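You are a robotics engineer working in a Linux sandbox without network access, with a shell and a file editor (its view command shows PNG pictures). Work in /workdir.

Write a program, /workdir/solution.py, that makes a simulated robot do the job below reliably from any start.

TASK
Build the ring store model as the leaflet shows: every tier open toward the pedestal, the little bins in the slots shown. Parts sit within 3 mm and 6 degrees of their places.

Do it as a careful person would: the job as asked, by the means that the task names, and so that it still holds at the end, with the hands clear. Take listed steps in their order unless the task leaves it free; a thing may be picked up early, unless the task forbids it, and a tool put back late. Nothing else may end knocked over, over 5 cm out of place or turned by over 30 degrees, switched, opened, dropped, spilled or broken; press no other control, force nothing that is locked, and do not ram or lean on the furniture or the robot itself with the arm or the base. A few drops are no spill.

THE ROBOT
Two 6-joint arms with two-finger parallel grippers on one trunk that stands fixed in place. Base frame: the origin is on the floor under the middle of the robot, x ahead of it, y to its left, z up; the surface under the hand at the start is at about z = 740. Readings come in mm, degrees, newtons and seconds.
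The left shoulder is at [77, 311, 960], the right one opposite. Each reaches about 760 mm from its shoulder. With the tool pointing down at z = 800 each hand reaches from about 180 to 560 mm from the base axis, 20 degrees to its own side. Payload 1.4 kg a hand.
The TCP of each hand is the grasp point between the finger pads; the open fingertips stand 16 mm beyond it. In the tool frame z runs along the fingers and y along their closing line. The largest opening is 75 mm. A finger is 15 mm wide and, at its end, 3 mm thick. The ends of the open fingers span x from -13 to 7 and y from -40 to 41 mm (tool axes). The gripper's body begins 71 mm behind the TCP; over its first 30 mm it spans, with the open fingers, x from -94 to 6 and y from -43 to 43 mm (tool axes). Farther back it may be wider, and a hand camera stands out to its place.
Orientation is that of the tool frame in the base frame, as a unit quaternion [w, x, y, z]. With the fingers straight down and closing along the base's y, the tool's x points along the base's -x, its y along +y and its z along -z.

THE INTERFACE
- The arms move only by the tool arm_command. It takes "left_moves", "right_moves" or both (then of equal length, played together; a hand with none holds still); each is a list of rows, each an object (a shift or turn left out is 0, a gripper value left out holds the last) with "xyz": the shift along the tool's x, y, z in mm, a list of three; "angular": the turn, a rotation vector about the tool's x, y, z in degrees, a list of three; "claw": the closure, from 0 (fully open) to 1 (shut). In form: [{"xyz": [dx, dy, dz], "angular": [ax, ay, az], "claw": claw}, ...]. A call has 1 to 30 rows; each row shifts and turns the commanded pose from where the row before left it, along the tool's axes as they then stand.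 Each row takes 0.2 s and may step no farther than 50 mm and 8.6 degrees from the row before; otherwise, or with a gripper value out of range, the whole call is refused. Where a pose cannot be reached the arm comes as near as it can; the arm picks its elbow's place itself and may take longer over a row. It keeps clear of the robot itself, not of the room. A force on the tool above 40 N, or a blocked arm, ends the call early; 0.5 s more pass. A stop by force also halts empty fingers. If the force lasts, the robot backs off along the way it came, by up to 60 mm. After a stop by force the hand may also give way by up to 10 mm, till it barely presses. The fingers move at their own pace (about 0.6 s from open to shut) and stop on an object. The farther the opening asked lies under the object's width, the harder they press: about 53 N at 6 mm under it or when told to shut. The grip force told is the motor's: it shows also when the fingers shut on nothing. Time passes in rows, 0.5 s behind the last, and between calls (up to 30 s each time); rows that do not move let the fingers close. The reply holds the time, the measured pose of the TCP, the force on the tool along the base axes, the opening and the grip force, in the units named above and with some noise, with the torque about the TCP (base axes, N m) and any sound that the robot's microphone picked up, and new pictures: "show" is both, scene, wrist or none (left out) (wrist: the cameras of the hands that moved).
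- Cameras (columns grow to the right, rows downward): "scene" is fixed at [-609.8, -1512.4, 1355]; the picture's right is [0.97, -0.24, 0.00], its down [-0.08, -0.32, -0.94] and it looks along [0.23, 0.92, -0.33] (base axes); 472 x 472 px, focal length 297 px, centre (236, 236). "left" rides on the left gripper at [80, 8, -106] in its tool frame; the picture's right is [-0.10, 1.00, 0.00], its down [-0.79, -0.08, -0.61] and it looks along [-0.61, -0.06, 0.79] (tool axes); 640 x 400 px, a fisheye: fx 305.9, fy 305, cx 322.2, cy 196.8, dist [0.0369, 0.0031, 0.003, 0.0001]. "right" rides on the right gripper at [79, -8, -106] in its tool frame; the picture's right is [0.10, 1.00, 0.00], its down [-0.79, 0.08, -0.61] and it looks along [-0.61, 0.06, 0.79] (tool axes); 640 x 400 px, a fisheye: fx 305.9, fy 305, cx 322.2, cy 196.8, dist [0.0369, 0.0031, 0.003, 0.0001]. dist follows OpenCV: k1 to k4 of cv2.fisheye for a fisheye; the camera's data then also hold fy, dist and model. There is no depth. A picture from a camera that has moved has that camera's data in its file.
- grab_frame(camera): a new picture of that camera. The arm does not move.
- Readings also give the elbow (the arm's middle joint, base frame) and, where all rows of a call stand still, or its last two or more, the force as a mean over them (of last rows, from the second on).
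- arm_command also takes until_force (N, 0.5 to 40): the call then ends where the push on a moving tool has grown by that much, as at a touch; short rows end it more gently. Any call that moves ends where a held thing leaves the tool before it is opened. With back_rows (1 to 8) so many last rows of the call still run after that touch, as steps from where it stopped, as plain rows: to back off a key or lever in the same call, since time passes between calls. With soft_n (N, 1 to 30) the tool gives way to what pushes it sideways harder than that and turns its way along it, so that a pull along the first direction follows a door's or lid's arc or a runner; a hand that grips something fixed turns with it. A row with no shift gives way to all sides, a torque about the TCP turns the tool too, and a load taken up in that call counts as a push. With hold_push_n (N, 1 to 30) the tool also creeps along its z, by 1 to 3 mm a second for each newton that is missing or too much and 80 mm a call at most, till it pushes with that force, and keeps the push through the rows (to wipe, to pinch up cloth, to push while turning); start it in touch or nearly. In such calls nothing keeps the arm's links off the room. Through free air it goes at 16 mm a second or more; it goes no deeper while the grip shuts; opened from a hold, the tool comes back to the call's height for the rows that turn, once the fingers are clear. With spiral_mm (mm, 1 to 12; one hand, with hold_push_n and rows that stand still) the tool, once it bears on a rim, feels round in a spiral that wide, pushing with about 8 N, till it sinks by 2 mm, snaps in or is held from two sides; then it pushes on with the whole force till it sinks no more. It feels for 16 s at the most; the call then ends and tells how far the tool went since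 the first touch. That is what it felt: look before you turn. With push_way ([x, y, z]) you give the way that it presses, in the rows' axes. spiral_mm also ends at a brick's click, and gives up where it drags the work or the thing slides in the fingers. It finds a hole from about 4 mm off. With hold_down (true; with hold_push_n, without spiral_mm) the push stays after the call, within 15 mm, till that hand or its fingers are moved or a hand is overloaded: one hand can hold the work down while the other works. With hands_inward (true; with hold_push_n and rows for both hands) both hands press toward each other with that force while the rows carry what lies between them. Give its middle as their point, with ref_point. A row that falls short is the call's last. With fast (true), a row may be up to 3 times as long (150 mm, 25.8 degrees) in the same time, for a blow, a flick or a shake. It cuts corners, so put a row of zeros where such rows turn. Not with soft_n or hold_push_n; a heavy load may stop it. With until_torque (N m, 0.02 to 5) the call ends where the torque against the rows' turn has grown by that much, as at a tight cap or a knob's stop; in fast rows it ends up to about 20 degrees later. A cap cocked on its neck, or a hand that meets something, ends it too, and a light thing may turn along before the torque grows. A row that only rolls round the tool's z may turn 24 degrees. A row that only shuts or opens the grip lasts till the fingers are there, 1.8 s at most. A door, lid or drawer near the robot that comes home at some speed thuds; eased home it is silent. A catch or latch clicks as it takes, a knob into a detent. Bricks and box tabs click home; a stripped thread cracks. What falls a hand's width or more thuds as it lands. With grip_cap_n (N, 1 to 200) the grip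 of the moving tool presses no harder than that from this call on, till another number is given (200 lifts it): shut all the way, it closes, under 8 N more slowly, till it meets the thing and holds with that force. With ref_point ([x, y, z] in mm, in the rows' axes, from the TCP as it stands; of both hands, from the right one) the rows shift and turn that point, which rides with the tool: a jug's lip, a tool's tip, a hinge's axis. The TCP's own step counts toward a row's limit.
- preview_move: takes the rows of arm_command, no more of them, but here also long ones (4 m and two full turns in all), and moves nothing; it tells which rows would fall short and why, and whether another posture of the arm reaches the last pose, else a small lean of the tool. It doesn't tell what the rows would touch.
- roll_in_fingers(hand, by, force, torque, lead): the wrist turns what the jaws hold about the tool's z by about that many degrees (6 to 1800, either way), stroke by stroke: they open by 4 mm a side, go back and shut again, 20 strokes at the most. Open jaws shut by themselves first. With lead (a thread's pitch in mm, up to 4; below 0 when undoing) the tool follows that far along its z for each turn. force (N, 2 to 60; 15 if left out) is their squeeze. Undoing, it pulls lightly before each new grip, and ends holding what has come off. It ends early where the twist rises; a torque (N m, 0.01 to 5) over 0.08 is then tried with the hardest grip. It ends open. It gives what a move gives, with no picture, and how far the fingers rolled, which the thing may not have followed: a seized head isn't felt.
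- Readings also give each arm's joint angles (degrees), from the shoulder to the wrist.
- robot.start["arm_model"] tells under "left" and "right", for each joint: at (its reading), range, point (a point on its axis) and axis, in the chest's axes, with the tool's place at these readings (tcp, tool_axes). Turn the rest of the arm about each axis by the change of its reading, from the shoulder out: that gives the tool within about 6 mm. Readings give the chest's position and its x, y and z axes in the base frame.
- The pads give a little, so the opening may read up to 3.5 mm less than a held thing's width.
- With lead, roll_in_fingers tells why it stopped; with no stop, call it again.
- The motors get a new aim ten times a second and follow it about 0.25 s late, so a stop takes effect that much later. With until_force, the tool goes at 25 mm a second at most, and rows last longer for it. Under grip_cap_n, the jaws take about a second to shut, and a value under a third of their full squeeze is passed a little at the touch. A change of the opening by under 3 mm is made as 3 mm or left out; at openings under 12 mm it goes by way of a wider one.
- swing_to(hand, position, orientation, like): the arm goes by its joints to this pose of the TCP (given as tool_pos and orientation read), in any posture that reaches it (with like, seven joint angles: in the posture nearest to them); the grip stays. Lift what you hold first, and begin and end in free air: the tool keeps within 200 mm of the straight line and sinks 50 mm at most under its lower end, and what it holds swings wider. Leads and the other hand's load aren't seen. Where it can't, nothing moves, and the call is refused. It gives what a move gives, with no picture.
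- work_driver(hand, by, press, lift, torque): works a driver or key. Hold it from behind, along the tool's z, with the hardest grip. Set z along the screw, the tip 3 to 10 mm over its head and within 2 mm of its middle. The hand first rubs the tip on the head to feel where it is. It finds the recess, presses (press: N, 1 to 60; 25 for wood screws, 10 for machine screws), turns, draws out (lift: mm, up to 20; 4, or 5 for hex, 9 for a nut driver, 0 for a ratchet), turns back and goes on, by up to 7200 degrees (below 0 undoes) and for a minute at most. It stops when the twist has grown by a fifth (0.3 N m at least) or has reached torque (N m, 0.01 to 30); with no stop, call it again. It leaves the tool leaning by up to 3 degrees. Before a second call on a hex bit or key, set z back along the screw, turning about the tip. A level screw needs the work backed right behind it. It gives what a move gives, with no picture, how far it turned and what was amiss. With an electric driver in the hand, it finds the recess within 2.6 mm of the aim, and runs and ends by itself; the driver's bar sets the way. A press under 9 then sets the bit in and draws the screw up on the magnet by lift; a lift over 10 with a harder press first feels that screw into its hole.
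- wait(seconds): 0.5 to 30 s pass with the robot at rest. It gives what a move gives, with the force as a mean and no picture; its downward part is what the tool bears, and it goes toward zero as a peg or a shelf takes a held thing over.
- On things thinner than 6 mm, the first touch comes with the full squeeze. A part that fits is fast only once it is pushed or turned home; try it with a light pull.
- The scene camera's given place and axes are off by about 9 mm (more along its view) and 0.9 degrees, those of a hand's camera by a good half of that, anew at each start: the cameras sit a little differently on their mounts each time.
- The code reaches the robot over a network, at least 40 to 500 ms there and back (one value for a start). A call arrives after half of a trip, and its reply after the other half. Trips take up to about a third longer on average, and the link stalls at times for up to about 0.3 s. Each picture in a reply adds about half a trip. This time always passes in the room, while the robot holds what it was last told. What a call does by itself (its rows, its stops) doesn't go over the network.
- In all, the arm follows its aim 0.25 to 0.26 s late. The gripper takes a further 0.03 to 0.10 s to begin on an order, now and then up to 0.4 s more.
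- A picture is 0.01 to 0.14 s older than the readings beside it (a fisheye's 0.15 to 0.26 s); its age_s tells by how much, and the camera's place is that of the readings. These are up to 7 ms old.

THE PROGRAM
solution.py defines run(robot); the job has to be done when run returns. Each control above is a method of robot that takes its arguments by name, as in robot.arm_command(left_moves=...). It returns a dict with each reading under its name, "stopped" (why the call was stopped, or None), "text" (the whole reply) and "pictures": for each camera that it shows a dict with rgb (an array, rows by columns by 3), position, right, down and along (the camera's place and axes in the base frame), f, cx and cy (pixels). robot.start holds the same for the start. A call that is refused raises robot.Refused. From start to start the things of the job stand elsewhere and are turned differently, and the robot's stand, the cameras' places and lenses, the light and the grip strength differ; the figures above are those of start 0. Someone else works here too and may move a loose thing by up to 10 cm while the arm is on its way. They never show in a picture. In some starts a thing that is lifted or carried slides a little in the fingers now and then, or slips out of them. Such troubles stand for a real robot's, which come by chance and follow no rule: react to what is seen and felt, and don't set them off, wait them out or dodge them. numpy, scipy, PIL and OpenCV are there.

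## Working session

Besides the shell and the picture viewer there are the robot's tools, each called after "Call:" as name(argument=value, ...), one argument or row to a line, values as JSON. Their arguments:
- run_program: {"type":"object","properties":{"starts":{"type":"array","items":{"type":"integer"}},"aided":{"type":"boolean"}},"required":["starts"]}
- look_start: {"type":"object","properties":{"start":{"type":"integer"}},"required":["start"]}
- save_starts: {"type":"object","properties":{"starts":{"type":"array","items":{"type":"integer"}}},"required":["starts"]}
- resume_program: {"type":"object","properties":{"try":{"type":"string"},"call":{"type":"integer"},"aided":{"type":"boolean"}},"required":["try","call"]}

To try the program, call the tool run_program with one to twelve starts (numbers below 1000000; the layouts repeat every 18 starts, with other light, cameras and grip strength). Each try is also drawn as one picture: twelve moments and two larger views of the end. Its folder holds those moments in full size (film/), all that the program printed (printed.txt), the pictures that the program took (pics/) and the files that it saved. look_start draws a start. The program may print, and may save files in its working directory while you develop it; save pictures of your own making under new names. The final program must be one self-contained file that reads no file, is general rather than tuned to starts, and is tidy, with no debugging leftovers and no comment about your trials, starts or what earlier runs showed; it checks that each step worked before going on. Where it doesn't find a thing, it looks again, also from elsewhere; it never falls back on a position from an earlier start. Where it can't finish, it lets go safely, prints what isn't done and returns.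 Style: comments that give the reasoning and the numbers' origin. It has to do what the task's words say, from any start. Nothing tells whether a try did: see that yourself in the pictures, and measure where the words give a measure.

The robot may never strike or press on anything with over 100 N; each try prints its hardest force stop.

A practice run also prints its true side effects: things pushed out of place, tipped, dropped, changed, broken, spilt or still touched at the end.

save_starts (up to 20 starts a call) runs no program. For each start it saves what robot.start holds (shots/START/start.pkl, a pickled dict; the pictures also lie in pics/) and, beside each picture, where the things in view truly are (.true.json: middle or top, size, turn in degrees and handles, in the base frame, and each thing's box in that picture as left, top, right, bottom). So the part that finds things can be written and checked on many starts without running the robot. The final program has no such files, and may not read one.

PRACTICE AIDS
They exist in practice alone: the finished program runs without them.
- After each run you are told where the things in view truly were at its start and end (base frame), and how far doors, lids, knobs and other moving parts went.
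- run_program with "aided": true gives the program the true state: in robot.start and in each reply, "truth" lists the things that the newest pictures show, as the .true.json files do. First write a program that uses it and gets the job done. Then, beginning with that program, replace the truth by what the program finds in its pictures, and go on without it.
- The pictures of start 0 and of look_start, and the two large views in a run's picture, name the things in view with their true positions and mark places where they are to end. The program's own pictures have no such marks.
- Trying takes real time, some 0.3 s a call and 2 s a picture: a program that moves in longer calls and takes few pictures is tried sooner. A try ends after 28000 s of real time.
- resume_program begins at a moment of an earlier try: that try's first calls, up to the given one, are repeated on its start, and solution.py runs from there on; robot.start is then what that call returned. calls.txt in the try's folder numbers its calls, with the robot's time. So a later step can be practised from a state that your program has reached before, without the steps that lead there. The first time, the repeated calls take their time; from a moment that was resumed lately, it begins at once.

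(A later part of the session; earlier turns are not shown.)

```bash
cd /workdir; cat src/10_geom.py src/20_models.py
```

```text
from collections import namedtuple
from contextlib import contextmanager
from copy import copy
from functools import lru_cache
from itertools import product

import cv2
import numpy as np
from scipy.optimize import least_squares
from scipy.spatial import ConvexHull
from scipy.spatial.transform import Rotation

# ---------------------------------------------------------------------------
# Poses (4 x 4 matrices; mm and degrees throughout)
# ---------------------------------------------------------------------------

RAD = np.pi / 180


def rot(axis, angle):
    """Pose that turns about the x, y or z axis (0, 1, 2); for several angles, a stack of poses."""
    c, s = np.cos(angle * RAD), np.sin(angle * RAD)
    i, j = (axis + 1) % 3, (axis + 2) % 3
    T = np.zeros(np.shape(angle) + (4, 4))
    T[..., axis, axis] = T[..., 3, 3] = 1
    T[..., i, i], T[..., i, j], T[..., j, i], T[..., j, j] = c, -s, s, c
    return T


def shift(x, y, z):
    T = np.eye(4)
    T[:3, 3] = x, y, z
    return T


def raised(T, height):
    return shift(0, 0, height) @ T


def upright(x, y, z, yaw):
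    return shift(x, y, z) @ rot(2, yaw)


def from_vector(v):
    """Pose from a shift (first three) and a rotation vector (last three)."""
    T = shift(*v[:3])
    T[:3, :3] = cv2.Rodrigues(np.asarray(v[3:], float) * RAD)[0]
    return T


def to_vector(T):
    return np.r_[T[:3, 3], Rotation.from_matrix(T[:3, :3]).as_rotvec(degrees=True)]


inverse = np.linalg.inv


def apply(T, points):
    if T.ndim > 2:
        return points @ T[..., :3, :3].swapaxes(-1, -2) + T[..., None, :3, 3]
    return np.asarray(points) @ T[:3, :3].T + T[:3, 3]


def gap(a, b):
    return np.linalg.norm(a[:2, 3] - b[:2, 3])


def yaw_of(T):
    return np.arctan2(T[1, 0] - T[0, 1], T[0, 0] + T[1, 1]) / RAD


def levelled(T, z):
    return upright(*T[:2, 3], z, yaw_of(T))


def tilt_of(T):
    return np.arccos(np.clip(T[2, 2], -1, 1)) / RAD


def wrap(angle, period=360):
    return (angle + period / 2) % period - period / 2


def unit(v):
    return v / (np.linalg.norm(v, axis=-1, keepdims=True) + 1e-12)


# ---------------------------------------------------------------------------
# Shapes: unions of convex solids, each given by its corners
# ---------------------------------------------------------------------------

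def box(x0, x1, y0, y1, z0, z1):
    return np.array([[x, y, z] for x in (x0, x1) for y in (y0, y1) for z in (z0, z1)], float)


def ring(radius, z, x=0.0, y=0.0, sides=16):
    a = (np.arange(sides) + 0.5) * 2 * np.pi / sides
    return np.stack([x + radius * np.cos(a), y + radius * np.sin(a), np.full(sides, float(z))], 1)


def cylinder(radius, z0, z1, x=0.0, y=0.0, sides=16):
    return np.vstack([ring(radius, z0, x, y, sides), ring(radius, z1, x, y, sides)])


STEP, ROUND, YELLOW, BLUE = range(4)


class Shape:
    """Convex solids, with points sampled along the edges that a picture can show.

    An edge is a STEP in brightness, a ROUND side that shows only as an outline,
    the middle of a printed YELLOW line, or the outline of a BLUE thing.
    `prints` are (kind, from, to, normal) of lines drawn on a face.
    """

    def __init__(self, solids, prints=(), spacing=2.0, blue=False):
        self.solids = solids
        self.take_measure()
        planes, edges = [], []
        for corners in solids:
            hull = ConvexHull(corners)
            planes.append(np.unique(hull.equations.round(4), axis=0))
            normals = hull.equations[:, :3]
            for i, others in enumerate(hull.neighbors):
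                for k, j in enumerate(others):
                    bend = normals[i] @ normals[j]
                    if i < j and bend < 0.999:
                        a, b = corners[np.delete(hull.simplices[i], k)]
                        kind = BLUE if blue else ROUND if bend > 0.68 else STEP
                        edges.append((kind, a, b, normals[i], normals[j]))
        self.planes = np.vstack(planes)
        ends = np.cumsum([0] + [len(p) for p in planes])
        self.faces = [slice(a, b) for a, b in zip(ends, ends[1:])]      # each solid's rows of the planes
        edges += [(kind, np.array(a, float), np.array(b, float), n, n) for kind, a, b, n in prints]
        rows = []
        for kind, a, b, n1, n2 in edges:
            count = max(1, int(round(np.linalg.norm(b - a) / spacing)))
            for t in (np.arange(count) + 0.5) / count:
                rows.append(np.r_[a + t * (b - a), unit(b - a), n1, n2, kind])
        rows = np.array(rows)
        p, n1, n2 = rows[:, :3], rows[:, 6:9], rows[:, 9:12]
        # Where another solid continues a face, the edge between them does not show.
        bend = np.sum(n1 * n2, 1, keepdims=True)
        over1 = self.depth(p + 0.05 * n1 - 0.2 * unit(n2 - bend * n1)) < 0
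        over2 = self.depth(p + 0.05 * n2 - 0.2 * unit(n1 - bend * n2)) < 0
        beyond = self.depth(p + 0.1 * (n1 + n2)) < 0
        crease = beyond & (over1 != over2)
        keep = crease | ~(over1 | over2 | beyond)
        n1[crease & over1] = n2[crease & over1]
        n2[crease & over2] = n1[crease & over2]
        self.points, self.tangents = p[keep], rows[keep, 3:6]
        self.normals1, self.normals2 = n1[keep], n2[keep]
        self.kinds = rows[keep, 12].astype(int)

    def placed(self, T):
        """The same shape in another frame."""
        shape = copy(self)
        shape.solids = [apply(T, corners) for corners in self.solids]
        shape.planes, shape.points = self.planes @ inverse(T), apply(T, self.points)
        shape.tangents, shape.normals1, shape.normals2 = (
            v @ T[:3, :3].T for v in (self.tangents, self.normals1, self.normals2))
        shape.take_measure()
        return shape

    def take_measure(self):
        self.corners = np.vstack(self.solids)
        self.low, self.high = self.corners.min(0), self.corners.max(0)
        self.centre = (self.low + self.high) / 2
        self.radius = np.linalg.norm(self.corners - self.centre, axis=1).max()

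    def depth(self, points):
        """How far points lie outside the shape (a lower bound); below 0 inside."""
        heights = self.planes[:, :3] @ points.T + self.planes[:, 3:]
        return np.min([heights[i].max(0) for i in self.faces], 0)

    def showing(self, eye):
        """Indices of the edge points that show from eye, and the way out of the shape at each."""
        view = unit(eye - self.points)
        facing1, facing2 = np.sum(view * self.normals1, 1), np.sum(view * self.normals2, 1)
        outline = (self.kinds == ROUND) | (self.kinds == BLUE)
        i = np.flatnonzero(np.where(outline, facing1 * facing2 < 0, np.maximum(facing1, facing2) > 0.03))
        outward = unit(self.normals1[i] + self.normals2[i])
        lifted = self.points[i] + 0.25 * outward
        # A blue outline must not have more blue behind it either.
        keep = ~self.hides(eye, lifted + 80 * (self.kinds[i, None] == BLUE) * unit(lifted - eye))
        return i[keep], outward[keep]

    def hides(self, eye, points, margin=0.0):
        """Which points lie behind the shape (grown by margin) as seen from eye."""
        rays, middle = points - eye, self.centre - eye
        lengths, reach = np.einsum("ij,ij->i", rays, rays), rays @ middle
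        along = (reach / lengths).clip(0, 1)
        near = middle @ middle - along * (2 * reach - along * lengths) < (self.radius + margin) ** 2
        hidden = np.zeros(len(points), bool)
        if near.any():
            slope = (self.planes[:, :3] @ rays[near].T).astype(np.float32)
            height = (self.planes[:, :3] @ eye + self.planes[:, 3] - margin).astype(np.float32)[:, None]
            slope[slope == 0] = 1e-9
            t = -height / slope
            enter, leave = np.where(slope < 0, t, 0), np.where(slope > 0, t, 1)
            hidden[near] = np.any([enter[i].max(0, initial=0) < leave[i].min(0, initial=1) for i in self.faces], 0)
        return hidden


# ---------------------------------------------------------------------------
# The kit. All sizes were measured from close-up pictures of the parts.
# Each part's origin is the middle of its underside; +y is its back.
# ---------------------------------------------------------------------------

TABLE_Z, PLATE_Z = 740.0, 754.0     # the tops of the table and of the base plate, where the base has its origin
RING = shift(0, -72, 0)         # centre of the ring, where the pedestal stands
TOWER_ANGLES = (35, 0, -35)     # left, middle and right tower as seen from the pedestal
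TOWER_RADIUS = 147.1
TIER_HEIGHT = 39.0
STUDS = [(x, y) for x in (-24.5, 24.5) for y in (-17.6, 17.6)]
BIN_IN_TIER = shift(0, -9.7, 2.5)    # as in the leaflet's view from above: flush with the rails' front
SIGN_PLACE = shift(91.65, -75.3, 0)
STICKER = (-127.5, -61.1, -100.2, -33.8)    # the BIN PLAN: left, right, bottom, top
STICKER_COLUMNS, STICKER_ROWS = (-113.5, -94.3, -75.1), (-89.0, -72.8, -56.5)
UP = np.array([0.0, 0.0, 1.0])


def tower_place(tower, level):
    return RING @ rot(2, TOWER_ANGLES[tower]) @ shift(0, TOWER_RADIUS, level * TIER_HEIGHT)


Place = namedtuple("Place", "name kind pose")


def leaflet_steps(bin_plan):
    """The leaflet's steps in their order; each is a list of places on the base for one kind of part."""
    towers, steps = ("left", "middle", "right"), []
    for level in range(3):
        for kind, wanted, within in (("tier", [True] * 3, np.eye(4)), ("bin", bin_plan[level], BIN_IN_TIER)):
            steps.append([Place(f"{kind} {level + 1} of the {towers[t]} tower", kind, tower_place(t, level) @ within)
                          for t in range(3) if wanted[t]])
    rest = {"beam": RING @ shift(0, 164.7, 3 * TIER_HEIGHT), "sign": SIGN_PLACE, "pedestal": RING,
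            "figure": raised(RING, 48.4)}
    return steps + [[Place(kind, kind, pose)] for kind, pose in rest.items()]


def loop(kind, corners, trim=0.0):
    """Printed lines round a polygon on a face that looks up."""
    pairs = zip(np.roll(corners, 1, axis=0), corners)
    return [(kind, a + trim * (b - a), b + trim * (a - b), UP) for a, b in pairs]


def base_shape():
    solids = [box(-140, 140, -110, 110, TABLE_Z - PLATE_Z, 0), apply(RING, cylinder(3, 0, 8, sides=12))]
    solids += [apply(SIGN_PLACE, cylinder(2, 0, 4.5, x, sides=12)) for x in (-20, 20)]
    prints = loop(YELLOW, apply(RING, ring(25.2, 0, sides=48)))
    for tower in range(3):
        T = tower_place(tower, 0)
        solids += [apply(T, cylinder(2, 0, 4.5, x, y, 12)) for x, y in STUDS]
        footprint = [[-33.1, -39.7, 0], [33.1, -39.7, 0], [33.1, 26.5, 0], [-33.1, 26.5, 0]]
        prints += loop(YELLOW, apply(T, footprint), 0.05)
    x0, x1, y0, y1 = STICKER
    prints += loop(STEP, np.array([[x0, y0, 0.4], [x1, y0, 0.4], [x1, y1, 0.4], [x0, y1, 0.4]]))
    return Shape(solids, prints, 3.0)


def tier_shape():
    top = TIER_HEIGHT
    solids = [box(-20, 20, 18.2, 22.1, 15.8, 23.6), box(-20, 20, 18.1, 22.1, 0, 2.5)]
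    for x, y in STUDS:
        solids.append(box(x - 4.5, x + 4.5, y - 4.5, y + 4.5, 0, top))
        solids.append(np.vstack([cylinder(2.05, top, top + 3.5, x, y, 10), ring(1.1, top + 5.1, x, y, 10)]))
    for side in (-1, 1):
        brace = [[24.5 + i * 1.2, y, z + k * 2.6] for i in (-1, 1) for k in (-1, 1)
                 for y, z in ((-13.1, 7.8), (13.1, 33.5))]
        for solid in (box(20.2, 28.8, -13.1, 13.1, top - 4.8, top), box(20.3, 28.7, -13.1, 13.1, 0, 4.2),
                      np.array(brace), box(7.2, 20, -33.9, 18.1, 0, 2.5)):
            solids.append(solid * [side, 1, 1])
    return Shape(solids, spacing=1.8)


def bin_shape():
    def rounded(a, b, z):
        return [[i * x, k * y, z] for i in (-1, 1) for k in (-1, 1) for x, y in ((a, b - 2.3), (a - 2.3, b))]
    mouth = np.array([[-15.9, -25.3, 30.2], [15.9, -25.3, 30.2], [15.9, 25.3, 30.2], [-15.9, 25.3, 30.2]])
    return Shape([np.array(rounded(14.7, 24.2, 0) + rounded(18, 27.3, 28.3)),
                  np.array(rounded(18.6, 28, 28.3) + rounded(18.6, 28, 30.2))], loop(STEP, mouth, 0.06), 1.5, blue=True)


def beam_shape():
    """Three straight pieces over the towers' backs, and two that join them."""
    def end(angle, x):
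        return apply(shift(0, -164.7, 0) @ rot(2, angle), [[x, r, z] for r in (160.2, 169.2) for z in (0, 18)])
    ends = [end(angle, x) for angle in TOWER_ANGLES for x in (-29.1, 29.1)]
    return Shape([np.vstack(pair) for pair in zip(ends, ends[1:])], spacing=2.5)


def sign_shape():
    stripe = [(STEP, [-29.8, side * 2.6, z], [29.8, side * 2.6, z], np.array([0.0, side, 0.0]))
              for side in (-1, 1) for z in (9.6, 17.9)]
    return Shape([box(-30.1, 30.1, -9.1, 9.1, 0, 4.8), box(-30.1, 30.1, -2.6, 2.6, 4.8, 47.9)], stripe, 1.5)


def pedestal_shape():
    steps = ((20, 0, 2.5), (10.8, 2.5, 44.4), (15.6, 44.4, 48.4))
    return Shape([cylinder(*step, sides=24) for step in steps] + [cylinder(2.9, 48.4, 55, sides=12)])


def figure_shape():
    """The little model arm; it reaches out along +y."""
    def roller(radius, half_width, at):
        return cylinder(radius, -half_width, half_width, *at)[:, [2, 0, 1]]

    def link(half_width, half_depth, a, b):
        across = half_depth * unit(b - a)[::-1] * [-1, 1]
        return np.array([[x, *(e + k * across)] for x in (-half_width, half_width) for e in (a, b) for k in (-1, 1)])

    shoulder, elbow, wrist = np.array([[1.5, 26.6], [-12.2, 67.1], [24, 75.2]])
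    return Shape([cylinder(15.2, 0, 6.3), cylinder(12.8, 6.3, 20.9), roller(8.9, 8, shoulder),
                  link(6.6, 5.7, shoulder, elbow), roller(7.9, 9, elbow), link(6.8, 3.2, elbow, wrist),
                  roller(5.4, 9, wrist), box(-7.5, 7.5, 19.2, 28.9, 60.4, 75)])


def leaflet_shape():
    """An A3 sheet that leans back by 30 degrees, away from the robot; its grid and dark panel show well."""
    lean = rot(1, 30) @ rot(2, -90) @ rot(0, 90)
    lines = loop(STEP, np.array([[109, 13, 0], [198, 13, 0], [198, 82, 0], [109, 82, 0]]))
    lines += [(STEP, [x, 9, 0], [x, 274, 0], UP) for x in (-101, 0, 101)]
    lines += [(STEP, [-200, y, 0], [200, y, 0], UP) for y in (98, 186)]
    prints = [(kind, apply(lean, a), apply(lean, b), lean[:3, 2]) for kind, a, b, _ in lines]
    return Shape([apply(lean, box(-212, 212, 0, 301, -1, 0))], prints, 6.0)


SHAPES = {"leaflet": leaflet_shape(), "base": base_shape(), "tier": tier_shape(), "bin": bin_shape(), "beam": beam_shape(),
          "sign": sign_shape(), "pedestal": pedestal_shape(), "figure": figure_shape()}
SYMMETRY = {"bin": 180, "sign": 180, "pedestal": 1}       # turns that make no difference

# A part that falls may come to rest on another side; lying so, it counts as a kind of its own.
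DOWN = {"on its left": (-1, 0, 0), "on its right": (1, 0, 0), "on its front": (0, -1, 0), "on its back": (0, 1, 0),
        "upside down": (0, 0, 1)}
FALLS = {"tier": list(DOWN), "bin": ["on its left", "on its back", "upside down"], "sign": ["on its left", "on its back"],
         "pedestal": ["on its back"], "figure": list(DOWN)[:4]}
Rest = namedtuple("Rest", "part pose")       # which part a kind is, and that part's pose in the kind's frame


def resting(shape, down):
    """The pose of a shape that lies on whichever face about this way down leaves its middle lowest."""
    faces = ConvexHull(shape.corners).equations
    faces = faces[faces[:, :3] @ down > 0.9]
    normal = faces[np.argmax(faces @ np.r_[shape.centre, 1]), :3]
    axis = np.cross(normal, -UP) + [1e-6, 0, 0]
    T = from_vector(np.r_[0, 0, 0, unit(axis) * np.arccos(-normal[2]) / RAD])
    lying = shape.placed(T)
    return shift(*-lying.centre[:2], -lying.low[2]) @ T


RESTS = {kind: Rest(kind, np.eye(4)) for kind in SHAPES}
RESTS.update({f"{part} {side}": Rest(part, resting(SHAPES[part], DOWN[side])) for part in FALLS for side in FALLS[part]})
SHAPES = {kind: SHAPES[rest.part].placed(rest.pose) for kind, rest in RESTS.items()}
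KINDS = {part: [kind for kind, rest in RESTS.items() if rest.part == part] for part, _ in RESTS.values()}

# A finger in the tool frame, in cuts from its tip up: z, camera-side x, far x, thickness.
FINGER_CUTS = np.array([[16, 5, -7.2, 3.4], [-5, 5.7, -23.7, 6.3], [-30, 8.6, -39, 12.9], [-58, 11, -70, 22.6]])


@lru_cache(maxsize=64)
def finger_shape(opening):
    cuts = [np.array([[near, 0, z], [near - 1, thick, z], [far, 0, z], [far, thick / 2, z]])
            for z, near, far, thick in FINGER_CUTS]
    return Shape([(np.vstack(pair) + [0, opening / 2, 0]) * [1, side, 1]
                  for side in (-1, 1) for pair in zip(cuts, cuts[1:])], spacing=1.5)
```

```bash
cd /workdir; cat src/30_vision.py src/40_arm.py
```

```text
# ---------------------------------------------------------------------------
# Pictures, and fitting the shapes' edges to them
# ---------------------------------------------------------------------------

# Weights of red, green and blue that bring out each colour and leave grey at zero.
TINTS = {"blue": (-0.5, -0.5, 1), "orange": (1, -0.8, -0.2), "yellow": (-0.7, 1.7, -1)}


class Picture:
    """A hand camera's fisheye picture, with the arm's state when it was taken."""

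    def __init__(self, arm):
        data = arm.reply["pictures"][arm.name]
        self.arm, self.q, self.lag = arm, arm.q, arm.aim - arm.q
        self.pose = arm.camera_pose(self.q, self.lag, arm.errors)
        self.cover = [finger_shape(round(arm.width)), HAND_BODY]
        self.maps = {}
        self.focal = np.array([data["f"], data["fy"]])
        self.centre = np.array([data["cx"], data["cy"]])
        self.dist = np.asarray(data["dist"])
        self.rgb = cv2.GaussianBlur(np.asarray(data["rgb"], np.float32), (0, 0), 0.6)
        # Most of a picture is plain, so the smaller steps between neighbours measure its grain.
        steps = np.diff(cv2.blur(self.rgb[:200, 100:-100], (1, 3)), axis=1)
        self.grain = max(np.percentile(np.sqrt((steps ** 2).mean(2)), 35), 0.3)

    @property
    def hand(self):
        return self.pose @ inverse(self.arm.eye)

    def bulge(self, angle):
        a, (k1, k2, k3, k4) = angle * angle, self.dist
        return 1 + a * (k1 + a * (k2 + a * (k3 + a * k4)))

    def project(self, points):
        seen = apply(inverse(self.pose), points)
        off = np.hypot(seen[..., 0], seen[..., 1]) + 1e-9
        angle = np.arctan2(off, seen[..., 2])
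        return self.centre + self.focal * seen[..., :2] * (angle * self.bulge(angle) / off)[..., None]

    def inside(self, pixels):
        height, width = self.rgb.shape[:2]
        u, v = pixels[..., 0], pixels[..., 1]
        # The lens's circle of 345 px cuts off the corners.
        return ((u > 4) & (u < width - 5) & (v > 4) & (v < height - 5)
                & (np.linalg.norm(pixels - self.centre, axis=-1) < 335))

    def sample(self, pixels):
        pixels = pixels.astype(np.float32)
        return cv2.remap(self.rgb, pixels[..., 0], pixels[..., 1], cv2.INTER_LINEAR, borderMode=cv2.BORDER_REPLICATE)

    def shows(self, points, others=()):
        """Which points lie in the picture and behind neither the hand nor the others."""
        shown = self.inside(self.project(points))
        if not shown.any():
            return shown
        # Only things near the bundle of rays need a closer look.
        eye, middle = self.pose[:3, 3], points[shown].mean(0)
        spread, way = np.linalg.norm(points[shown] - middle, axis=1).max(), middle - eye
        for shape, T in [*((shape, self.hand) for shape in self.cover), *others]:
            to = apply(T, shape.centre) - eye
            off = to - way * min(max(to @ way / (way @ way), 0), 1)
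            if off @ off > (spread + shape.radius) ** 2:
                continue
            back = inverse(T)
            shown[shown] = ~shape.hides(apply(back, eye), apply(back, points[shown]), 0.6)
        return shown

    def lines(self, tint, blur):
        """The picture's edges in one tint, as vectors at twice their angle, so that clutter cancels when blurred."""
        if (tint, blur) not in self.maps:
            light = self.rgb.mean(2) + 10
            if tint == "grey":
                shade, faint = np.log(light), 0.02
            else:
                shade, faint = self.rgb @ np.float32(TINTS[tint]) / light, 0.03
                shade = (shade - np.median(shade) - 0.05).clip(0)
            shade = cv2.GaussianBlur(shade, (0, 0), 0.7)
            down, right = np.gradient(shade)
            noise = self.grain / cv2.blur(light, (9, 9))
            vectors = np.dstack([down * down - right * right, -2 * down * right])
            vectors /= (down * down + right * right + faint ** 2 + noise ** 2)[..., None]
            self.maps[tint, blur] = cv2.GaussianBlur(vectors, (0, 0), blur)
        return self.maps[tint, blur]


class Edges:
    """The edge points of placed shapes (pairs of shape and pose) that a picture should show."""

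    def __init__(self, picture, items, others=()):
        found = []
        for n, (shape, T) in enumerate(items):
            i, outward = shape.showing(apply(inverse(T), picture.pose[:3, 3]))
            keep = picture.shows(apply(T, shape.points[i] + 0.25 * outward), [*items[:n], *items[n + 1:], *others])
            i, R = i[keep], T[:3, :3].T
            found.append((apply(T, shape.points[i]), shape.tangents[i] @ R, outward[keep] @ R, shape.kinds[i]))
        self.picture = picture
        self.points, self.tangents, outward, self.kinds = map(np.concatenate, zip(*found))
        self.pixels = picture.project(self.points)
        self.along = unit(picture.project(self.points + 0.2 * self.tangents) - self.pixels)
        across = self.along[:, ::-1] * [-1, 1]
        out = np.sum((picture.project(self.points + 0.2 * outward) - self.pixels) * across, 1)
        self.across = across * np.where(out < 0, -1, 1)[:, None]

    def __len__(self):
        return len(self.points)

    def peaks(self, reach):
        """Across each edge point, every half pixel within reach: where an edge lies and how strong it is."""
        offsets = np.arange(-reach - 2.5, reach + 2.6, 0.5)
        line = self.pixels[:, None] + offsets[None, :, None] * self.across[:, None]
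        profile = sum(self.picture.sample(line + a * self.along[:, None]) for a in (-1.5, 0, 1.5)) / 3
        step = profile[:, 5:-3] - profile[:, 3:-5]
        y = profile @ np.float32([0.7, 0.7, -1.1])
        ridge = (y[:, 3:-5] + y[:, 4:-4] + y[:, 5:-3]) / 3 - (y[:, :-8] + y[:, 8:]) / 2
        kinds = self.kinds[:, None]
        strength = np.where(kinds == YELLOW, ridge, np.where(kinds == BLUE, (step[..., 0] - step[..., 2]) / 2,
                                                             np.sqrt((step * step).mean(2)))).clip(0)
        a, b, c = strength[:, :-2], strength[:, 1:-1], strength[:, 2:]
        peak = (b > a) & (b >= c)
        where = offsets[5:-5] + np.where(peak, 0.25 * (a - c) / np.minimum(a - 2 * b + c, -1e-6), 0)
        b = np.where(peak, b, 0)
        # A peak counts as far as it stands out of the grain and compares with the strongest near it.
        worth = b ** 2 / (b ** 2 + (4 * self.picture.grain) ** 2) * np.sqrt(b / (b.max(1, keepdims=True) + 1e-6))
        return where, worth

    def match(self, tint):
        """How well edges of the right direction lie at the points: 0 in clutter, 1 at best."""
        if len(self) < 12:
            return 0.0
        found = cv2.remap(self.picture.lines(tint, 0.7), self.pixels[None].astype(np.float32), None, cv2.INTER_LINEAR)[0]
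        u, v = self.along.T
        return float(np.mean(found[:, 0] * (u * u - v * v) + found[:, 1] * 2 * u * v))

    def slopes(self, frame):
        """Pixels across each edge per mm and degree that the shapes move in the frame's axes."""
        G = np.stack([np.sum((self.picture.project(self.points + 0.05 * axis) - self.pixels) * self.across, 1)
                      for axis in frame[:3, :3].T], 1) / 0.05
        return np.hstack([G, np.cross(apply(inverse(frame), self.points), G) * RAD])


Fit = namedtuple("Fit", "move score count information")


def track(picture, items, others, frame, slack, reaches=(6, 3, 2)):
    """Moves the items as one body onto the picture's edges.

    `slack` is how far they may be off (mm and degrees, in the frame's axes).
    The score is the share of their edge points that the picture confirms.
    """
    prior = np.diag(1 / np.asarray(slack, float) ** 2)
    x, move = np.zeros(6), np.eye(4)
    for reach in reaches:
        edges = Edges(picture, [(shape, move @ T) for shape, T in items], others)
        if len(edges) < 12:
            return Fit(np.eye(4), 0.0, 0, np.zeros((6, 6)))
        where, worth = edges.peaks(reach)
        J, step = edges.slopes(frame @ shift(*x[:3])), np.zeros(6)
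        for width in np.geomspace(reach / 2, max(reach / 5, 0.6), 8):
            miss = where - (J @ step)[:, None]
            share = worth * np.exp(-0.5 * (miss / width) ** 2)
            total = share.sum(1)
            miss = (share * miss).sum(1) / (total + 1e-9)
            weight = total / (total + 0.15) / (2 * width) ** 2
            information = (J.T * weight) @ J
            step += np.linalg.solve(information + prior, (J.T * weight) @ miss - prior @ (x + step))
        x += step
        move = frame @ from_vector(x) @ inverse(frame)
    return Fit(move, float(np.mean(total / (total + 0.15))), len(edges), information)


def search(picture, items, others, frame, spans, steps):
    """The best move of the items on a grid of small shifts and turns; tracking alone can lock onto a wrong edge."""
    edges = Edges(picture, items, others)
    if len(edges) < 12:
        return np.eye(4), 0.0
    grid = np.stack(np.meshgrid(*[np.arange(-a, a + 1e-6, b) for a, b in zip(spans, steps)]), -1).reshape(-1, 6)
    some = slice(None, None, 1 + len(edges) // 250)
    offsets = grid.astype(np.float32) @ edges.slopes(frame)[some].T.astype(np.float32)
    reach = int(min(np.abs(offsets).max() + 3, 45))
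    worth = edges.peaks(reach)[1][some].astype(np.float32)
    table = np.minimum(6 * cv2.GaussianBlur(worth, (0, 0), 2.4, sigmaY=0.01), 1)
    table -= 0.5 * table.mean(1, keepdims=True)
    columns = np.clip(np.rint((offsets + reach) * 2).astype(int), 0, table.shape[1] - 1)
    scores = table[np.arange(len(table)), columns].mean(1)
    return frame @ from_vector(grid[scores.argmax()]) @ inverse(frame), float(scores.max())


# ---------------------------------------------------------------------------
# The arms
# ---------------------------------------------------------------------------

# Link lengths and joint ranges are those of robot.start["arm_model"]; its third joint is fixed.
SIDES = {"left": 1, "right": -1}
UPPER_ARM, FOREARM, FOREARM_BEND = 264.0, np.hypot(245, 60), np.arctan2(60, 245) / RAD
JOINT_LOW = np.array([-148, -88, 2, -88, 2, -118.0])
JOINT_HIGH = np.array([173, 118, 175, 88, 178, 118.0])
LEAST_BEND = 11     # degrees; the elbow is only stretched so far where nothing else reaches
WRIST_TO_TCP = np.array([44, 0, 166.3])
CAMERA_MOUNTS = {"left": from_vector([79.39, 8.05, -106.06, -28.47, -31.33, 91.73]),
                 "right": from_vector([79.48, -7.88, -107.52, -30.59, -27.7, 81.06])}
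OPEN = 75.0
# Degrees by which friction keeps each joint behind its command (measured in free air).
FRICTION_LAG = np.array([0.3, 1.2, 0.75, 0.65, 0.57, 0.6])
RUN_IN = np.array([0.6, 1.2, 1.2, 1.2, 0.8, 0.8])       # degrees of travel after which a joint slides steadily
SHOULDER = np.eye(6)[1]
HAND_BODY = Shape([box(-102, 13, -63, 63, -95, -54)], spacing=50)


def arm_frames(side, q):
    """Poses of the elbow, the wrist and the tool at these joint angles (or at each of a stack)."""
    q = np.moveaxis(q, -1, 0)
    shoulder = shift(60, 300 * side, 960) @ rot(2, -side * q[0]) @ shift(20, 0, 0) @ rot(1, q[1])
    elbow = shoulder @ shift(0, 0, UPPER_ARM) @ rot(1, q[2] - 90)
    wrist = elbow @ shift(245, 0, 60) @ rot(1, q[3])
    flange = wrist @ shift(74, 0, 0) @ rot(2, side * (q[4] - 90)) @ rot(0, -side * q[5]) @ rot(1, 90)
    return elbow, wrist, flange @ shift(*WRIST_TO_TCP)


def tool_pose(side, q):
    return arm_frames(side, q)[2]


def joint_angles(side, T):
    """Joint angles (elbow up) for one tool pose or a stack of them; NaN out of reach."""
    R = T[..., :3, :3]
    x, y, z = np.moveaxis(T[..., :3, 3] - R @ WRIST_TO_TCP - [60, 300 * side, 960], -1, 0)
    turn = np.arctan2(y, x)
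    c, s = np.cos(turn), np.sin(turn)

    def in_arm_plane(v):
        return c * v[..., 0] + s * v[..., 1], c * v[..., 1] - s * v[..., 0], v[..., 2]

    (zx, zy, zz), (_, yy, _), (_, xy, _) = (in_arm_plane(R[..., :, k]) for k in (2, 1, 0))
    dip, swing, roll = np.arctan2(-zz, zx), np.arcsin(np.clip(zy, -1, 1)), np.arctan2(xy, yy)
    out, up = np.hypot(x, y) - 20 - 74 * np.cos(dip), z + 74 * np.sin(dip)
    span = np.hypot(out, up)
    with np.errstate(invalid="ignore"):
        elbow = np.arccos((UPPER_ARM ** 2 + FOREARM ** 2 - span ** 2) / (2 * UPPER_ARM * FOREARM))
        rise = np.arccos((UPPER_ARM ** 2 + span ** 2 - FOREARM ** 2) / (2 * UPPER_ARM * span))
    q1, q2 = 90 - (np.arctan2(up, out) + rise) / RAD, 180 - elbow / RAD + FOREARM_BEND
    return np.stack([-side * turn / RAD, q1, q2, dip / RAD - q1 - q2 + 90, 90 + side * swing / RAD,
                     -side * roll / RAD], -1)


def joint_room(q, bend=20):
    """Degrees left to the nearest joint limit; the stretched elbow counts as one, `bend` degrees early."""
    room = np.minimum(q - JOINT_LOW, JOINT_HIGH - q).min(-1)
    return np.nan_to_num(np.minimum(room, q[..., 2] - FOREARM_BEND - bend), nan=-99)


def hand_down(yaw, pitch=0.0, roll=0.0):
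    """Fingers down, the camera on the side opposite to yaw; a pitch swings the camera down."""
    return rot(2, yaw) @ rot(1, -pitch) @ rot(0, roll) @ rot(1, 180)


class Setback(Exception):
    """A step went wrong in a way that another try may mend."""


class Failed(Exception):
    """The job cannot be finished."""


class Arm:
    """One arm, with a model of where its hand truly is.

    `errors` holds the joints' zero offsets (6), the share of a joint's lag behind
    its command that the link lags again (6), the camera's mount (6) and the
    shoulder's seat (6). `eye` is the camera's pose as seen from the fingers.
    """

    def __init__(self, robot, name):
        self.robot, self.name, self.side = robot, name, SIDES[name]
        self.errors = np.zeros(24)
        self.eye = CAMERA_MOUNTS[name]
        self.sag = np.zeros(6)      # the part of each joint's lag that is the same both ways
        self.doubt = 4.0            # the variance of that, relative to a single reading's
        self.way = np.ones(6)       # the direction in which each joint ended the last run-in
        self.load = self.grasp = self.held = None       # the thing in the fingers, and its pose in the hand's frame
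        self.origin = None          # where on the table that thing came from
        self.read(robot.start)
        self.aim = self.q.copy()

    def read(self, reply):
        # Joint angles come in tenths of a degree; the tool's place, in tenths of a mm, refines them.
        q = np.delete(np.array(reply[self.name + "_joint angles"], float), 2)
        place = tool_pose(self.side, q)[:3, 3]
        J = np.array([tool_pose(self.side, q + 0.01 * e)[:3, 3] - place for e in np.eye(6)]).T / 0.01
        miss = reply[self.name + "_tool_pos"] - place
        self.q = q + J.T @ np.linalg.solve(J @ J.T + 4 * np.eye(3), miss)
        self.width = reply[self.name + "_gripper_width"]
        self.force = np.array(reply[self.name + "_contact_force"])
        self.reply = reply

    def seat(self, errors):
        middle = shift(60, 300 * self.side, 920)
        return middle @ from_vector(errors[18:]) @ inverse(middle)

    def camera_pose(self, q, lag, errors):
        tool = tool_pose(self.side, q + errors[:6] + errors[6:12] * lag)
        return self.seat(errors) @ tool @ CAMERA_MOUNTS[self.name] @ from_vector(errors[12:18])

    def hand_at(self, q):
        return self.camera_pose(q, 0, self.errors) @ inverse(self.eye)

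    @property
    def links(self):
        """The joint readings that would put the links where they are if no joint lagged."""
        return self.q + self.errors[6:12] * (self.aim - self.q)

    @property
    def hand(self):
        return self.hand_at(self.links)

    def joints_for(self, hand):
        """Readings at which the hand truly has this pose (or each of a stack)."""
        mount = CAMERA_MOUNTS[self.name] @ from_vector(self.errors[12:18])
        tool = inverse(self.seat(self.errors)) @ hand @ self.eye @ inverse(mount)
        return joint_angles(self.side, tool) - self.errors[:6]

    def command(self, aims, opening=None, look=False, **options):
        """Sends the arm through these joint aims, a row each; `look` takes a picture at the end."""
        rows, last = [], tool_pose(self.side, self.aim)
        for aim in aims:
            pose = tool_pose(self.side, aim)
            step = to_vector(inverse(last) @ pose)
            rows.append({"xyz": step[:3].tolist(), "angular": step[3:].tolist()})
            last = pose
        if opening is not None:
            rows[0]["claw"] = float(np.clip(1 - opening / OPEN, 0, 1))
        # A picture is up to 0.26 s old, so the arm first stands still for two rows.
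        rows += [{"xyz": [0, 0, 0]}] * 2 * look
        for i in range(0, len(rows), 30):
            if look and i + 30 >= len(rows):
                options["show"] = "wrist"
            self.read(self.robot.arm_command(**{self.name + "_moves": rows[i:i + 30]}, **options))
            if self.reply["stopped"] or "out of reach" in self.reply["text"]:
                why = self.reply["stopped"] or "a pose was out of reach"
                self.swing(self.q)
                raise Setback(f"the {self.name} arm fell short: {why}")
        self.aim = np.array(aims[-1])
        return Picture(self) if look else None

    def swing(self, q):
        """Rows count from the commanded pose, which is not known at the start or after a stop; a swing sets it."""
        T = tool_pose(self.side, q)
        x, y, z, w = Rotation.from_matrix(T[:3, :3]).as_quat()
        self.aim = q.copy()
        self.read(self.robot.swing_to(hand=self.name, position=T[:3, 3].tolist(), orientation=[w, x, y, z],
                                      like=np.insert(self.q, 2, 0).tolist()))

    def grip(self, opening, **options):
        return self.command([self.aim], opening, **options)

    def lead(self, way):
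        """How far ahead of each link its joint must be commanded to keep it moving this way."""
        return (self.sag + way * FRICTION_LAG) * (1 - self.errors[6:12])

    def leading(self, path, pace):
        """Aims along a path of joint readings at `pace` mm a row, each joint's command leading by its lag."""
        aims, q, aim = [], self.links, self.aim
        for goal in path:
            step = np.abs(goal - q)
            reach = np.linalg.norm(tool_pose(self.side, goal)[:3, 3] - tool_pose(self.side, q)[:3, 3])
            count = int(np.ceil(max(reach / pace, step.sum() / (0.25 * pace + 1), step.max() / (0.12 * pace + 1), 1)))
            lead = np.where(step > 0.03, self.lead(np.sign(goal - q)), aim - q)
            aims += [q + (goal - q) * (k + 1) / count + lead for k in range(count)]
            q, aim = goal, aims[-1]
        return aims

    def follow(self, path, pace=40.0, **options):
        self.doubt += np.abs(path[-1] - self.q).max() / 8       # the sag changes with the posture
        return self.command(self.split(self.leading(path, pace)), **options)

    def split(self, aims):
        """Adds aims wherever a row would pass the limits of 50 mm and 8.6 degrees."""
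        out, last = [], self.aim
        for aim in aims:
            step = to_vector(inverse(tool_pose(self.side, last)) @ tool_pose(self.side, aim))
            count = int(max(np.linalg.norm(step[:3]) / 46, np.linalg.norm(step[3:]) / 8)) + 1
            out += [last + (aim - last) * (k + 1) / count for k in range(count)]
            last = aim
        return out

    def sunk(self, q, depth):
        """Joint readings at which the shoulder alone has taken the hand down by so many mm."""
        return q + SHOULDER * depth / (self.hand_at(q) - self.hand_at(q + SHOULDER))[2, 3]

    def column(self, hand, rise, step):
        """Joint readings from a hand pose straight up; where the arm's reach ends, the shoulder alone goes on."""
        heights, step = np.linspace(0, rise, int(np.ceil(abs(rise) / step)) + 1, retstep=True)
        path = self.joints_for(np.array([raised(hand, height) for height in heights]))
        if joint_room(path[0], LEAST_BEND) < -8:
            raise Setback(f"the {self.name} arm does not reach there")
        straight = np.logical_and.accumulate(joint_room(path) > 0).sum()
        for i in range(max(straight, 1), len(path)):
            path[i] = self.sunk(path[i - 1], -step)
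        return path

    def lift(self, rise, **options):
        return self.follow(self.column(self.hand, rise, 8)[1:], 8, **options)

    def run_in(self, goal, rise):
        """Comes down to a pose from `rise` mm above it.

        Friction makes a joint's resting place depend on the side it came from, so every
        joint is first taken back far enough to arrive the way it will go on further down.
        """
        path = self.column(goal, rise, 4)[::-1]
        travel = path[-1] - path[0]
        onward = np.nan_to_num(self.joints_for(raised(goal, -30)) - path[-1])
        self.way = np.where(np.abs(onward) > 0.25, np.sign(onward), self.way)
        self.way[1] = 1     # the shoulder always arrives sinking, so that going back lifts the hand
        back = self.way * np.maximum(RUN_IN - self.way * travel, 0)
        path -= back * np.linspace(1, -0.5, len(path)).clip(0)[:, None]
        aims = self.leading([path[0]], 15.0)[:-1] + [path[0] + self.lead(-self.way)] * 2
        aims += list(path + self.lead(self.way))
        self.command(self.split(aims + aims[-1:] * 4))      # the joints creep on for about a second
        # They also stick and slip, so that one reading of their lag counts only in part.
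        gain = self.doubt / (self.doubt + 1)
        self.sag += gain * (self.aim - self.q - self.sag - self.way * FRICTION_LAG)
        self.doubt = gain + 0.12

    def line_up(self, goal, rise, within, points=np.zeros((1, 3))):
        """Runs in to a pose in free air until the readings put these points of the hand within so many mm sideways."""
        for attempt in range(10):
            self.run_in(goal, 14 if attempt else rise)
            high = self.hand[2, 3] - goal[2, 3]
            misses = apply(self.hand_at(self.sunk(self.links, high)), points) - apply(goal, points)
            if np.linalg.norm(misses[:, :2], axis=1).max() < within * (1 + attempt / 10) and abs(high) < 4:
                return

    def go_on(self, step, rows, **options):
        """Moves the joints on from a run-in. They keep their lead, so those that stand still are not jolted."""
        return self.command(self.split([self.aim + step * (k + 1) / rows for k in range(rows)]), **options)

    def lower(self, depth, **options):
        """Goes straight down from a run-in, as nearly as the shoulder can without turning back."""
        step = self.joints_for(raised(self.hand, -depth)) - self.links
        step[1] = max(step[1], 0)
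        step *= depth / (self.hand - self.hand_at(self.links + step))[2, 3]
        return self.go_on(step, int(depth / 5) + 1, **options)

    def sink(self, depth, **options):
        """Goes down from a run-in by the shoulder alone: along an arc, but one that friction cannot alter."""
        return self.go_on(self.sunk(self.links, depth) - self.links, int(depth / 3) + 1, **options)
```

```bash
cd /workdir; cat src/50_find.py
```

```text
# ---------------------------------------------------------------------------
# Finding things on the table
# ---------------------------------------------------------------------------

# For each kind: the tint in which it stands out, the grid (mm) and the turns that are tried.
Looks = namedtuple("Looks", "tint step yaws least")
LOOKS = {"base": Looks("yellow", 12, np.arange(0, 360, 6), 0.25),
         "leaflet": Looks("grey", 6, np.arange(-15, 15.1, 1.5), 0.35),
         "bin": Looks("blue", 5, np.arange(0, 180, 12), 0.45),
         "beam": Looks("orange", 10, np.arange(0, 360, 6), 0.42),
         "figure": Looks("orange", 5, np.arange(0, 360, 12), 0.28),
         "tier": Looks("grey", 4, np.arange(0, 360, 9), 0.25),
         "sign": Looks("grey", 4, np.arange(0, 180, 9), 0.45),
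         "pedestal": Looks("grey", 3, np.zeros(1), 0.35)}
LOOKS = {kind: LOOKS.get(kind) or LOOKS[rest.part]._replace(yaws=np.arange(0, 360, 9)) for kind, rest in RESTS.items()}


@lru_cache(maxsize=None)
def outlines(kind, elevation):
    """For views from every 10 degrees round a shape: 90 of the edge points that show."""
    shape, rows = SHAPES[kind], []
    for azimuth in range(0, 360, 10):
        i = shape.showing(shape.centre + (rot(2, azimuth) @ rot(1, -elevation))[:3, 0] * 300)[0]
        if kind == "base":
            i = i[shape.kinds[i] == YELLOW]
        rows.append(i[np.linspace(0, len(i) - 1, 90).astype(int)] if len(i) else np.zeros(90, int))
    return np.array(rows)


def sweep(picture, kind, spots, yaws):
    """How well the picture's edges fit the kind standing at each spot and turned by each yaw."""
    shape, looks, eye = SHAPES[kind], LOOKS[kind], picture.pose[:3, 3]
    lines = picture.lines(looks.tint, 0.4 * looks.step)
    turns = np.array([rot(2, yaw)[:3, :3].T for yaw in yaws])
    scores = np.zeros((len(spots), len(yaws)))
    # Within a tile of 10 by 10 spots, the picture of each point moves in proportion.
    tiles = np.unique((spots - spots.min(0)) // (10 * looks.step), axis=0, return_inverse=True)[1].ravel()
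    for tile in range(tiles.max() + 1):
        middle = spots[tiles == tile].mean(0)
        x, y, z = unit(eye - middle - [0, 0, shape.centre[2]])
        views = outlines(kind, 15 * round(np.arcsin(z) / RAD / 15))
        i = views[np.rint((np.arctan2(y, x) / RAD - yaws) / 10).astype(int) % 36]
        points = shape.points[i] @ turns + middle
        pixels = picture.project(points)
        u, v = np.moveaxis(unit(picture.project(points + shape.tangents[i] @ turns) - pixels), -1, 0)
        expected = np.stack([u * u - v * v, 2 * u * v], -1)
        # Edges along the commonest direction and the rest must both fit, else the table's edge would do.
        along = np.sum(expected * unit(expected.mean(1, keepdims=True)), -1, keepdims=True) > 0
        weights = [expected * part / (part.sum(1, keepdims=True) + 1) for part in (along, ~along)]
        weights = np.stack(weights, -1).reshape(len(yaws), -1, 2).astype(np.float32)
        slopes = np.stack([picture.project(points + axis) - pixels for axis in np.eye(3)[:2]]).reshape(2, -1)
        where = (spots[tiles == tile] - middle)[:, :2].astype(np.float32) @ slopes.astype(np.float32)
        where += pixels.ravel().astype(np.float32)
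        found = cv2.remap(lines, where.reshape(len(where), -1, 2), None, cv2.INTER_NEAREST)
        both = found.reshape(len(where), len(yaws), -1).transpose(1, 0, 2) @ weights
        scores[tiles == tile] = np.sqrt(both.clip(0).prod(-1)).T
    return scores


def grid(low, high, step, z):
    x, y = np.meshgrid(*[np.arange(a, b + 1e-6, step) for a, b in zip(low, high)])
    return np.stack([x.ravel(), y.ravel(), np.full(x.size, z)], 1)


def guesses(picture, kind, spots, yaws, count):
    """The best distinct poses of a sweep, with their scores."""
    scores, found = sweep(picture, kind, spots, yaws), []
    step, period = LOOKS[kind].step, SYMMETRY.get(kind, 360)
    for _ in range(count):
        i, j = np.unravel_index(scores.argmax(), scores.shape)
        found.append((scores[i, j], upright(*spots[i], yaws[j])))
        near = np.linalg.norm(spots - spots[i], axis=1) < 4.5 * step
        scores[np.ix_(near, np.abs(wrap(yaws - yaws[j], period)) < 25)] = -1
    return found


def match(picture, kind, pose, others):
    tint = "grey" if RESTS[kind].part in ("base", "figure") else LOOKS[kind].tint
    return Edges(picture, [(SHAPES[kind], pose)], others).match(tint)


class Sighting:
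    """A thing fitted to one picture, starting within `off` mm of where it is."""

    def __init__(self, picture, kind, pose, others=(), off=5.0):
        shape, middle = SHAPES[kind], shift(*SHAPES[kind].centre)
        turn = 0.01 if kind == "pedestal" else off / shape.radius / RAD
        # Far off, it is the camera that is not yet calibrated. A fallen part may lie aslant.
        reaches, tilt = (20, 14, 9, 6, 4, 3, 2), 4 if off > 15 else 0.5 if kind == RESTS[kind].part else 3
        if off <= 15:
            spans, steps = (off, off, off / 2, 0, 0, turn), (off / 4, off / 4, off / 2, 1, 1, turn / 2)
            pose = search(picture, [(shape, pose)], others, pose @ middle, spans, steps)[0] @ pose
            reaches = (4, 3, 2)
        fit = track(picture, [(shape, pose)], others, pose @ middle, (off, off, off, tilt, tilt, turn), reaches)
        self.picture, self.score, self.count = picture, fit.score, fit.count
        self.match = match(picture, kind, fit.move @ pose, others)
        self.seen = inverse(picture.pose) @ fit.move @ pose
        # Besides the fit's own doubt: the arm's model holds to 0.7 mm and 0.2 degrees, and
        # a shape that is 0.4 mm too large or small seems nearer or farther.
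        depth = apply(inverse(self.seen @ middle), [0, 0, 0]) * 0.4 / shape.radius
        doubt = np.linalg.inv(fit.information + 1e-4 * np.eye(6)) + np.diag([0.5] * 3 + [0.04] * 3)
        doubt[:3, :3] += np.outer(depth, depth)
        self.weight = np.linalg.cholesky(np.linalg.inv(doubt)).T

    @property
    def pose(self):
        return self.picture.pose @ self.seen


class Thing:
    """A part, the base or the leaflet.

    `place` is where on the model it has been built in; `failed` lists the arms and grasps that went
    wrong where it stands; `moves` counts its moves; `lost` says that it has to be looked for again.
    """

    def __init__(self, kind, pose, sightings=()):
        self.kind, self.pose, self.sightings = kind, pose, list(sightings)
        self.place, self.failed, self.moves, self.lost = None, [], 0, False

    @property
    def shape(self):
        return SHAPES[self.kind]

    @property
    def part(self):
        return RESTS[self.kind].part

    @property
    def loose(self):
        return self.place is None and self.kind not in ("base", "leaflet")

    @property
    def item(self):
        return self.shape, self.pose

    @property
    def match(self):
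        """The sightings' mean match; a thing that few pictures confirm counts for less."""
        return sum(s.match for s in self.sightings) / (len(self.sightings) + 0.2)


# How far the entries of Arm.errors are expected to be off.
ERROR_SIZES = np.array([3.0] * 6 + [0.4] * 6 + [8.0] * 3 + [1.2] * 3 + [8.0] * 3 + [0.8] * 3)


def calibrate(arms, things, pictures):
    """Finds the arms' errors and the things' places that best explain all sightings of upright things."""
    owners, sightings = zip(*[(n, s) for n, thing in enumerate(things) for s in thing.sightings])
    cameras = [pictures.index(s.picture) for s in sightings]
    middles = np.array([shift(*things[n].shape.centre) for n in owners])
    seen = np.array([s.seen for s in sightings]) @ middles
    weights = np.array([s.weight for s in sightings])

    @lru_cache(maxsize=8)
    def camera_poses(errors):
        errors = np.reshape(errors, (-1, 24))
        return np.array([p.arm.camera_pose(p.q, p.lag, errors[arms.index(p.arm)]) for p in pictures])

    def places(x):
        return np.array([upright(a, b, t.pose[2, 3], yaw) for t, (a, b, yaw) in zip(things, x[48:].reshape(-1, 3))])

    def misses(x):
        E = inverse(places(x)[list(owners)] @ middles) @ camera_poses(tuple(x[:48]))[cameras] @ seen
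        turn = (E[:, [2, 0, 1], [1, 2, 0]] - E[:, [1, 2, 0], [2, 0, 1]]) / 2 / RAD
        miss = np.einsum("nij,nj->ni", weights, np.hstack([E[:, :3, 3], turn]))
        # A sighting that misses by far is a wrong fit; it must not pull in proportion.
        miss /= (1 + np.sum(miss ** 2, 1, keepdims=True) / 16) ** 0.3
        return np.r_[miss.ravel(), x[:48] / np.tile(ERROR_SIZES, 2)]

    start = np.r_[arms[0].errors, arms[1].errors, np.ravel([[*t.pose[:2, 3], yaw_of(t.pose)] for t in things])]
    x = least_squares(misses, start, method="lm", ftol=1e-4, x_scale="jac").x
    arms[0].errors, arms[1].errors = x[:24], x[24:48]
    for thing, pose in zip(things, places(x)):
        thing.pose = pose
    for picture, pose in zip(pictures, camera_poses(tuple(x[:48]))):
        picture.pose = pose
    return misses(x)[:-48].reshape(-1, 6)


def sight_base(picture, built=()):
    """The base in a picture whose camera may be off by several degrees, or None. `built` is in the base's frame."""
    found = guesses(picture, "base", grid((260, -360), (660, 360), 12, PLATE_Z), LOOKS["base"].yaws, 3)
    sightings = [Sighting(picture, "base", pose, [(shape, pose @ T) for shape, T in built], 20)
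                 for score, pose in found if score > 0.06]
    best = max(sightings, key=lambda s: s.score, default=None)
    # Right fits score 0.7 or more; a fit that is one tower off gets about 0.55.
    return best if best and best.score > 0.67 and best.count > 300 else None


def alike(kind, a, b, within):
    return gap(a, b) < 1.5 * within and abs(wrap(yaw_of(a) - yaw_of(b), SYMMETRY.get(kind, 360))) < 14


def clear_view(picture, kind, points, others=()):
    """Which points the picture shows from near enough and from well above; the leaflet is large and upright."""
    rays = picture.pose[:3, 3] - points
    good = (np.linalg.norm(rays, axis=1) < 550) & (unit(rays)[:, 2] > 0.4) | (kind == "leaflet")
    good[good] = picture.shows(points[good], others)
    return good


def sight_all(pictures, kind, pose, others, off):
    """Sightings of a thing in the (at most four) pictures that show the most of it, the nearest first."""
    shape = SHAPES[kind]
    points = apply(pose, shape.points[::len(shape.points) // 40])
    ranked = sorted(((clear_view(p, kind, points, others).mean(), np.linalg.norm(p.pose[:3, 3] - pose[:3, 3]), n)
                     for n, p in enumerate(pictures)), key=lambda view: -view[0] ** 2 / view[1])
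    return [Sighting(pictures[n], kind, pose, others, off) for share, _, n in ranked[:4] if share > 0.4]


def free_spots(spots, kind, known):
    """Spots where a thing of this kind could stand without running into a known one."""
    shape = SHAPES[kind]
    room = 0 if kind == "beam" else 0.8 * np.minimum(-shape.low, shape.high)[:2].min()
    for thing in known:
        local = apply(inverse(thing.pose), spots)
        outside = np.maximum(thing.shape.low - local, local - thing.shape.high)[:, :2].max(1)
        if thing.kind == "base" and (np.abs(local[:, 2]) < 1).all():
            sticker = np.linalg.norm(local[:, :2] - [STICKER_COLUMNS[1], STICKER_ROWS[1]], axis=1)
            spots = spots[(outside < 0) & (sticker > 42)]       # its squares would pass for a tier or a bin
        elif thing.kind == "beam":      # other things can stand within its bow
            spots = spots[thing.shape.depth(local + 9 * UP) > room]
        else:
            spots = spots[outside > room]
    return spots


def candidates(kind, count, pictures, known, area):
    """Things of a kind that the pictures may show at these spots; there are at most `count` real ones."""
    shape, looks, others, proposals = SHAPES[kind], LOOKS[kind], [thing.item for thing in known], []
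    # Each spot is tried in the four nearest pictures that show it.
    middles = area + shape.centre * UP
    ranges = np.array([np.where(clear_view(p, kind, middles), np.linalg.norm(middles - p.pose[:3, 3], axis=1), np.inf)
                       for p in pictures])
    for picture, near in zip(pictures, np.isfinite(ranges) & (ranges <= np.sort(ranges, 0)[:4][-1])):
        spots = area[near]
        # Only spots with edges about them are worth a sweep.
        busy = cv2.blur(np.linalg.norm(picture.lines(looks.tint, 0.4 * looks.step), axis=2), (41, 41))
        u, v = picture.project(spots + shape.centre * UP).astype(int).T
        spots = spots[busy[v, u] > (0.05 if looks.tint == "grey" else 0.01)]
        if len(spots):
            proposals += [(*guess, picture) for guess in guesses(picture, kind, spots, looks.yaws, 3 * count + 2)]
    tried, found = [], []
    for _, pose, picture in sorted(proposals, key=lambda proposal: -proposal[0]):
        if len(tried) < 20 + 10 * count and not any(alike(kind, pose, other, looks.step) for other in tried):
            tried.append(pose)
            first = Sighting(picture, kind, pose, others, 1.2 * looks.step)
            if first.match > 0.8 * looks.least and not any(alike(kind, first.pose, t.pose, 6) for t in found):
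                # A tier looks much the same when turned half round, so both ways compete.
                for turn in (0, 180) if kind == "tier" else (0,):
                    found.append(Thing(kind, levelled(first.pose @ rot(2, turn), pose[2, 3])))
                    found[-1].sightings = sight_all(pictures, kind, found[-1].pose, others, 6) or [first][turn:]
    return found


def find(kinds, count, pictures, known, low, high, levels=(TABLE_Z,)):
    """Up to `count` more things of these kinds between two corners of the table."""
    found, best = [], []
    for kind, level in product(kinds, levels):
        area = free_spots(grid(low, high, LOOKS[kind].step, level), kind, known)
        if len(area):
            found += candidates(kind, count, pictures, known, area)
    for thing in sorted(found, key=lambda thing: -thing.match):
        apart = all(gap(thing.pose, other.pose) > 1.1 * thing.shape.radius for other in best)
        free = len(free_spots(thing.pose[None, :3, 3], thing.kind, [other for other in known if other.loose]))
        if len(best) < count and thing.match > LOOKS[thing.kind].least and apart and free:
            best.append(thing)
    return best


def calibrate_eye(arm, pictures):
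    """Finds where the fingers stand before the camera; only they stay sharp in the median of the pictures."""
    picture = copy(pictures[0])
    picture.rgb, picture.cover = np.median([p.rgb for p in pictures], 0), []
    picture.grain /= 2
    fingers, hand = finger_shape(round(OPEN)), picture.hand
    body = [(Shape([box(-102, 16, -70, 70, -95, -45)], spacing=50), hand)]
    hand = search(picture, [(fingers, hand)], body, hand, (12, 10, 12, 0, 0, 0), (1.5, 1, 1.5, 1, 1, 1))[0] @ hand
    fit = track(picture, [(fingers, hand)], body, hand, (3, 3, 3, 0.25, 0.25, 0.25), (4, 3, 2))
    arm.eye = inverse(fit.move @ hand) @ picture.pose
    return fit.score


def read_bin_plan(sightings):
    """The sticker's blue squares by level and tower, or None if no picture shows them all."""
    squares = np.array([[x, y, 0] for y in STICKER_ROWS for x in STICKER_COLUMNS])
    shades = []
    for sighting in sightings:
        points = apply(sighting.pose, squares)
        if clear_view(sighting.picture, "base", points).all():
            rgb = sighting.picture.sample(sighting.picture.project(points)[None])[0]
            shades.append(rgb @ TINTS["blue"] / (rgb.mean(1) + 10))
    # Blue squares have a shade of 0.7 or more, white ones stay under 0.15 in any light.
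    return (np.median(shades, 0) > 0.35).reshape(3, 3) if shades else None
```

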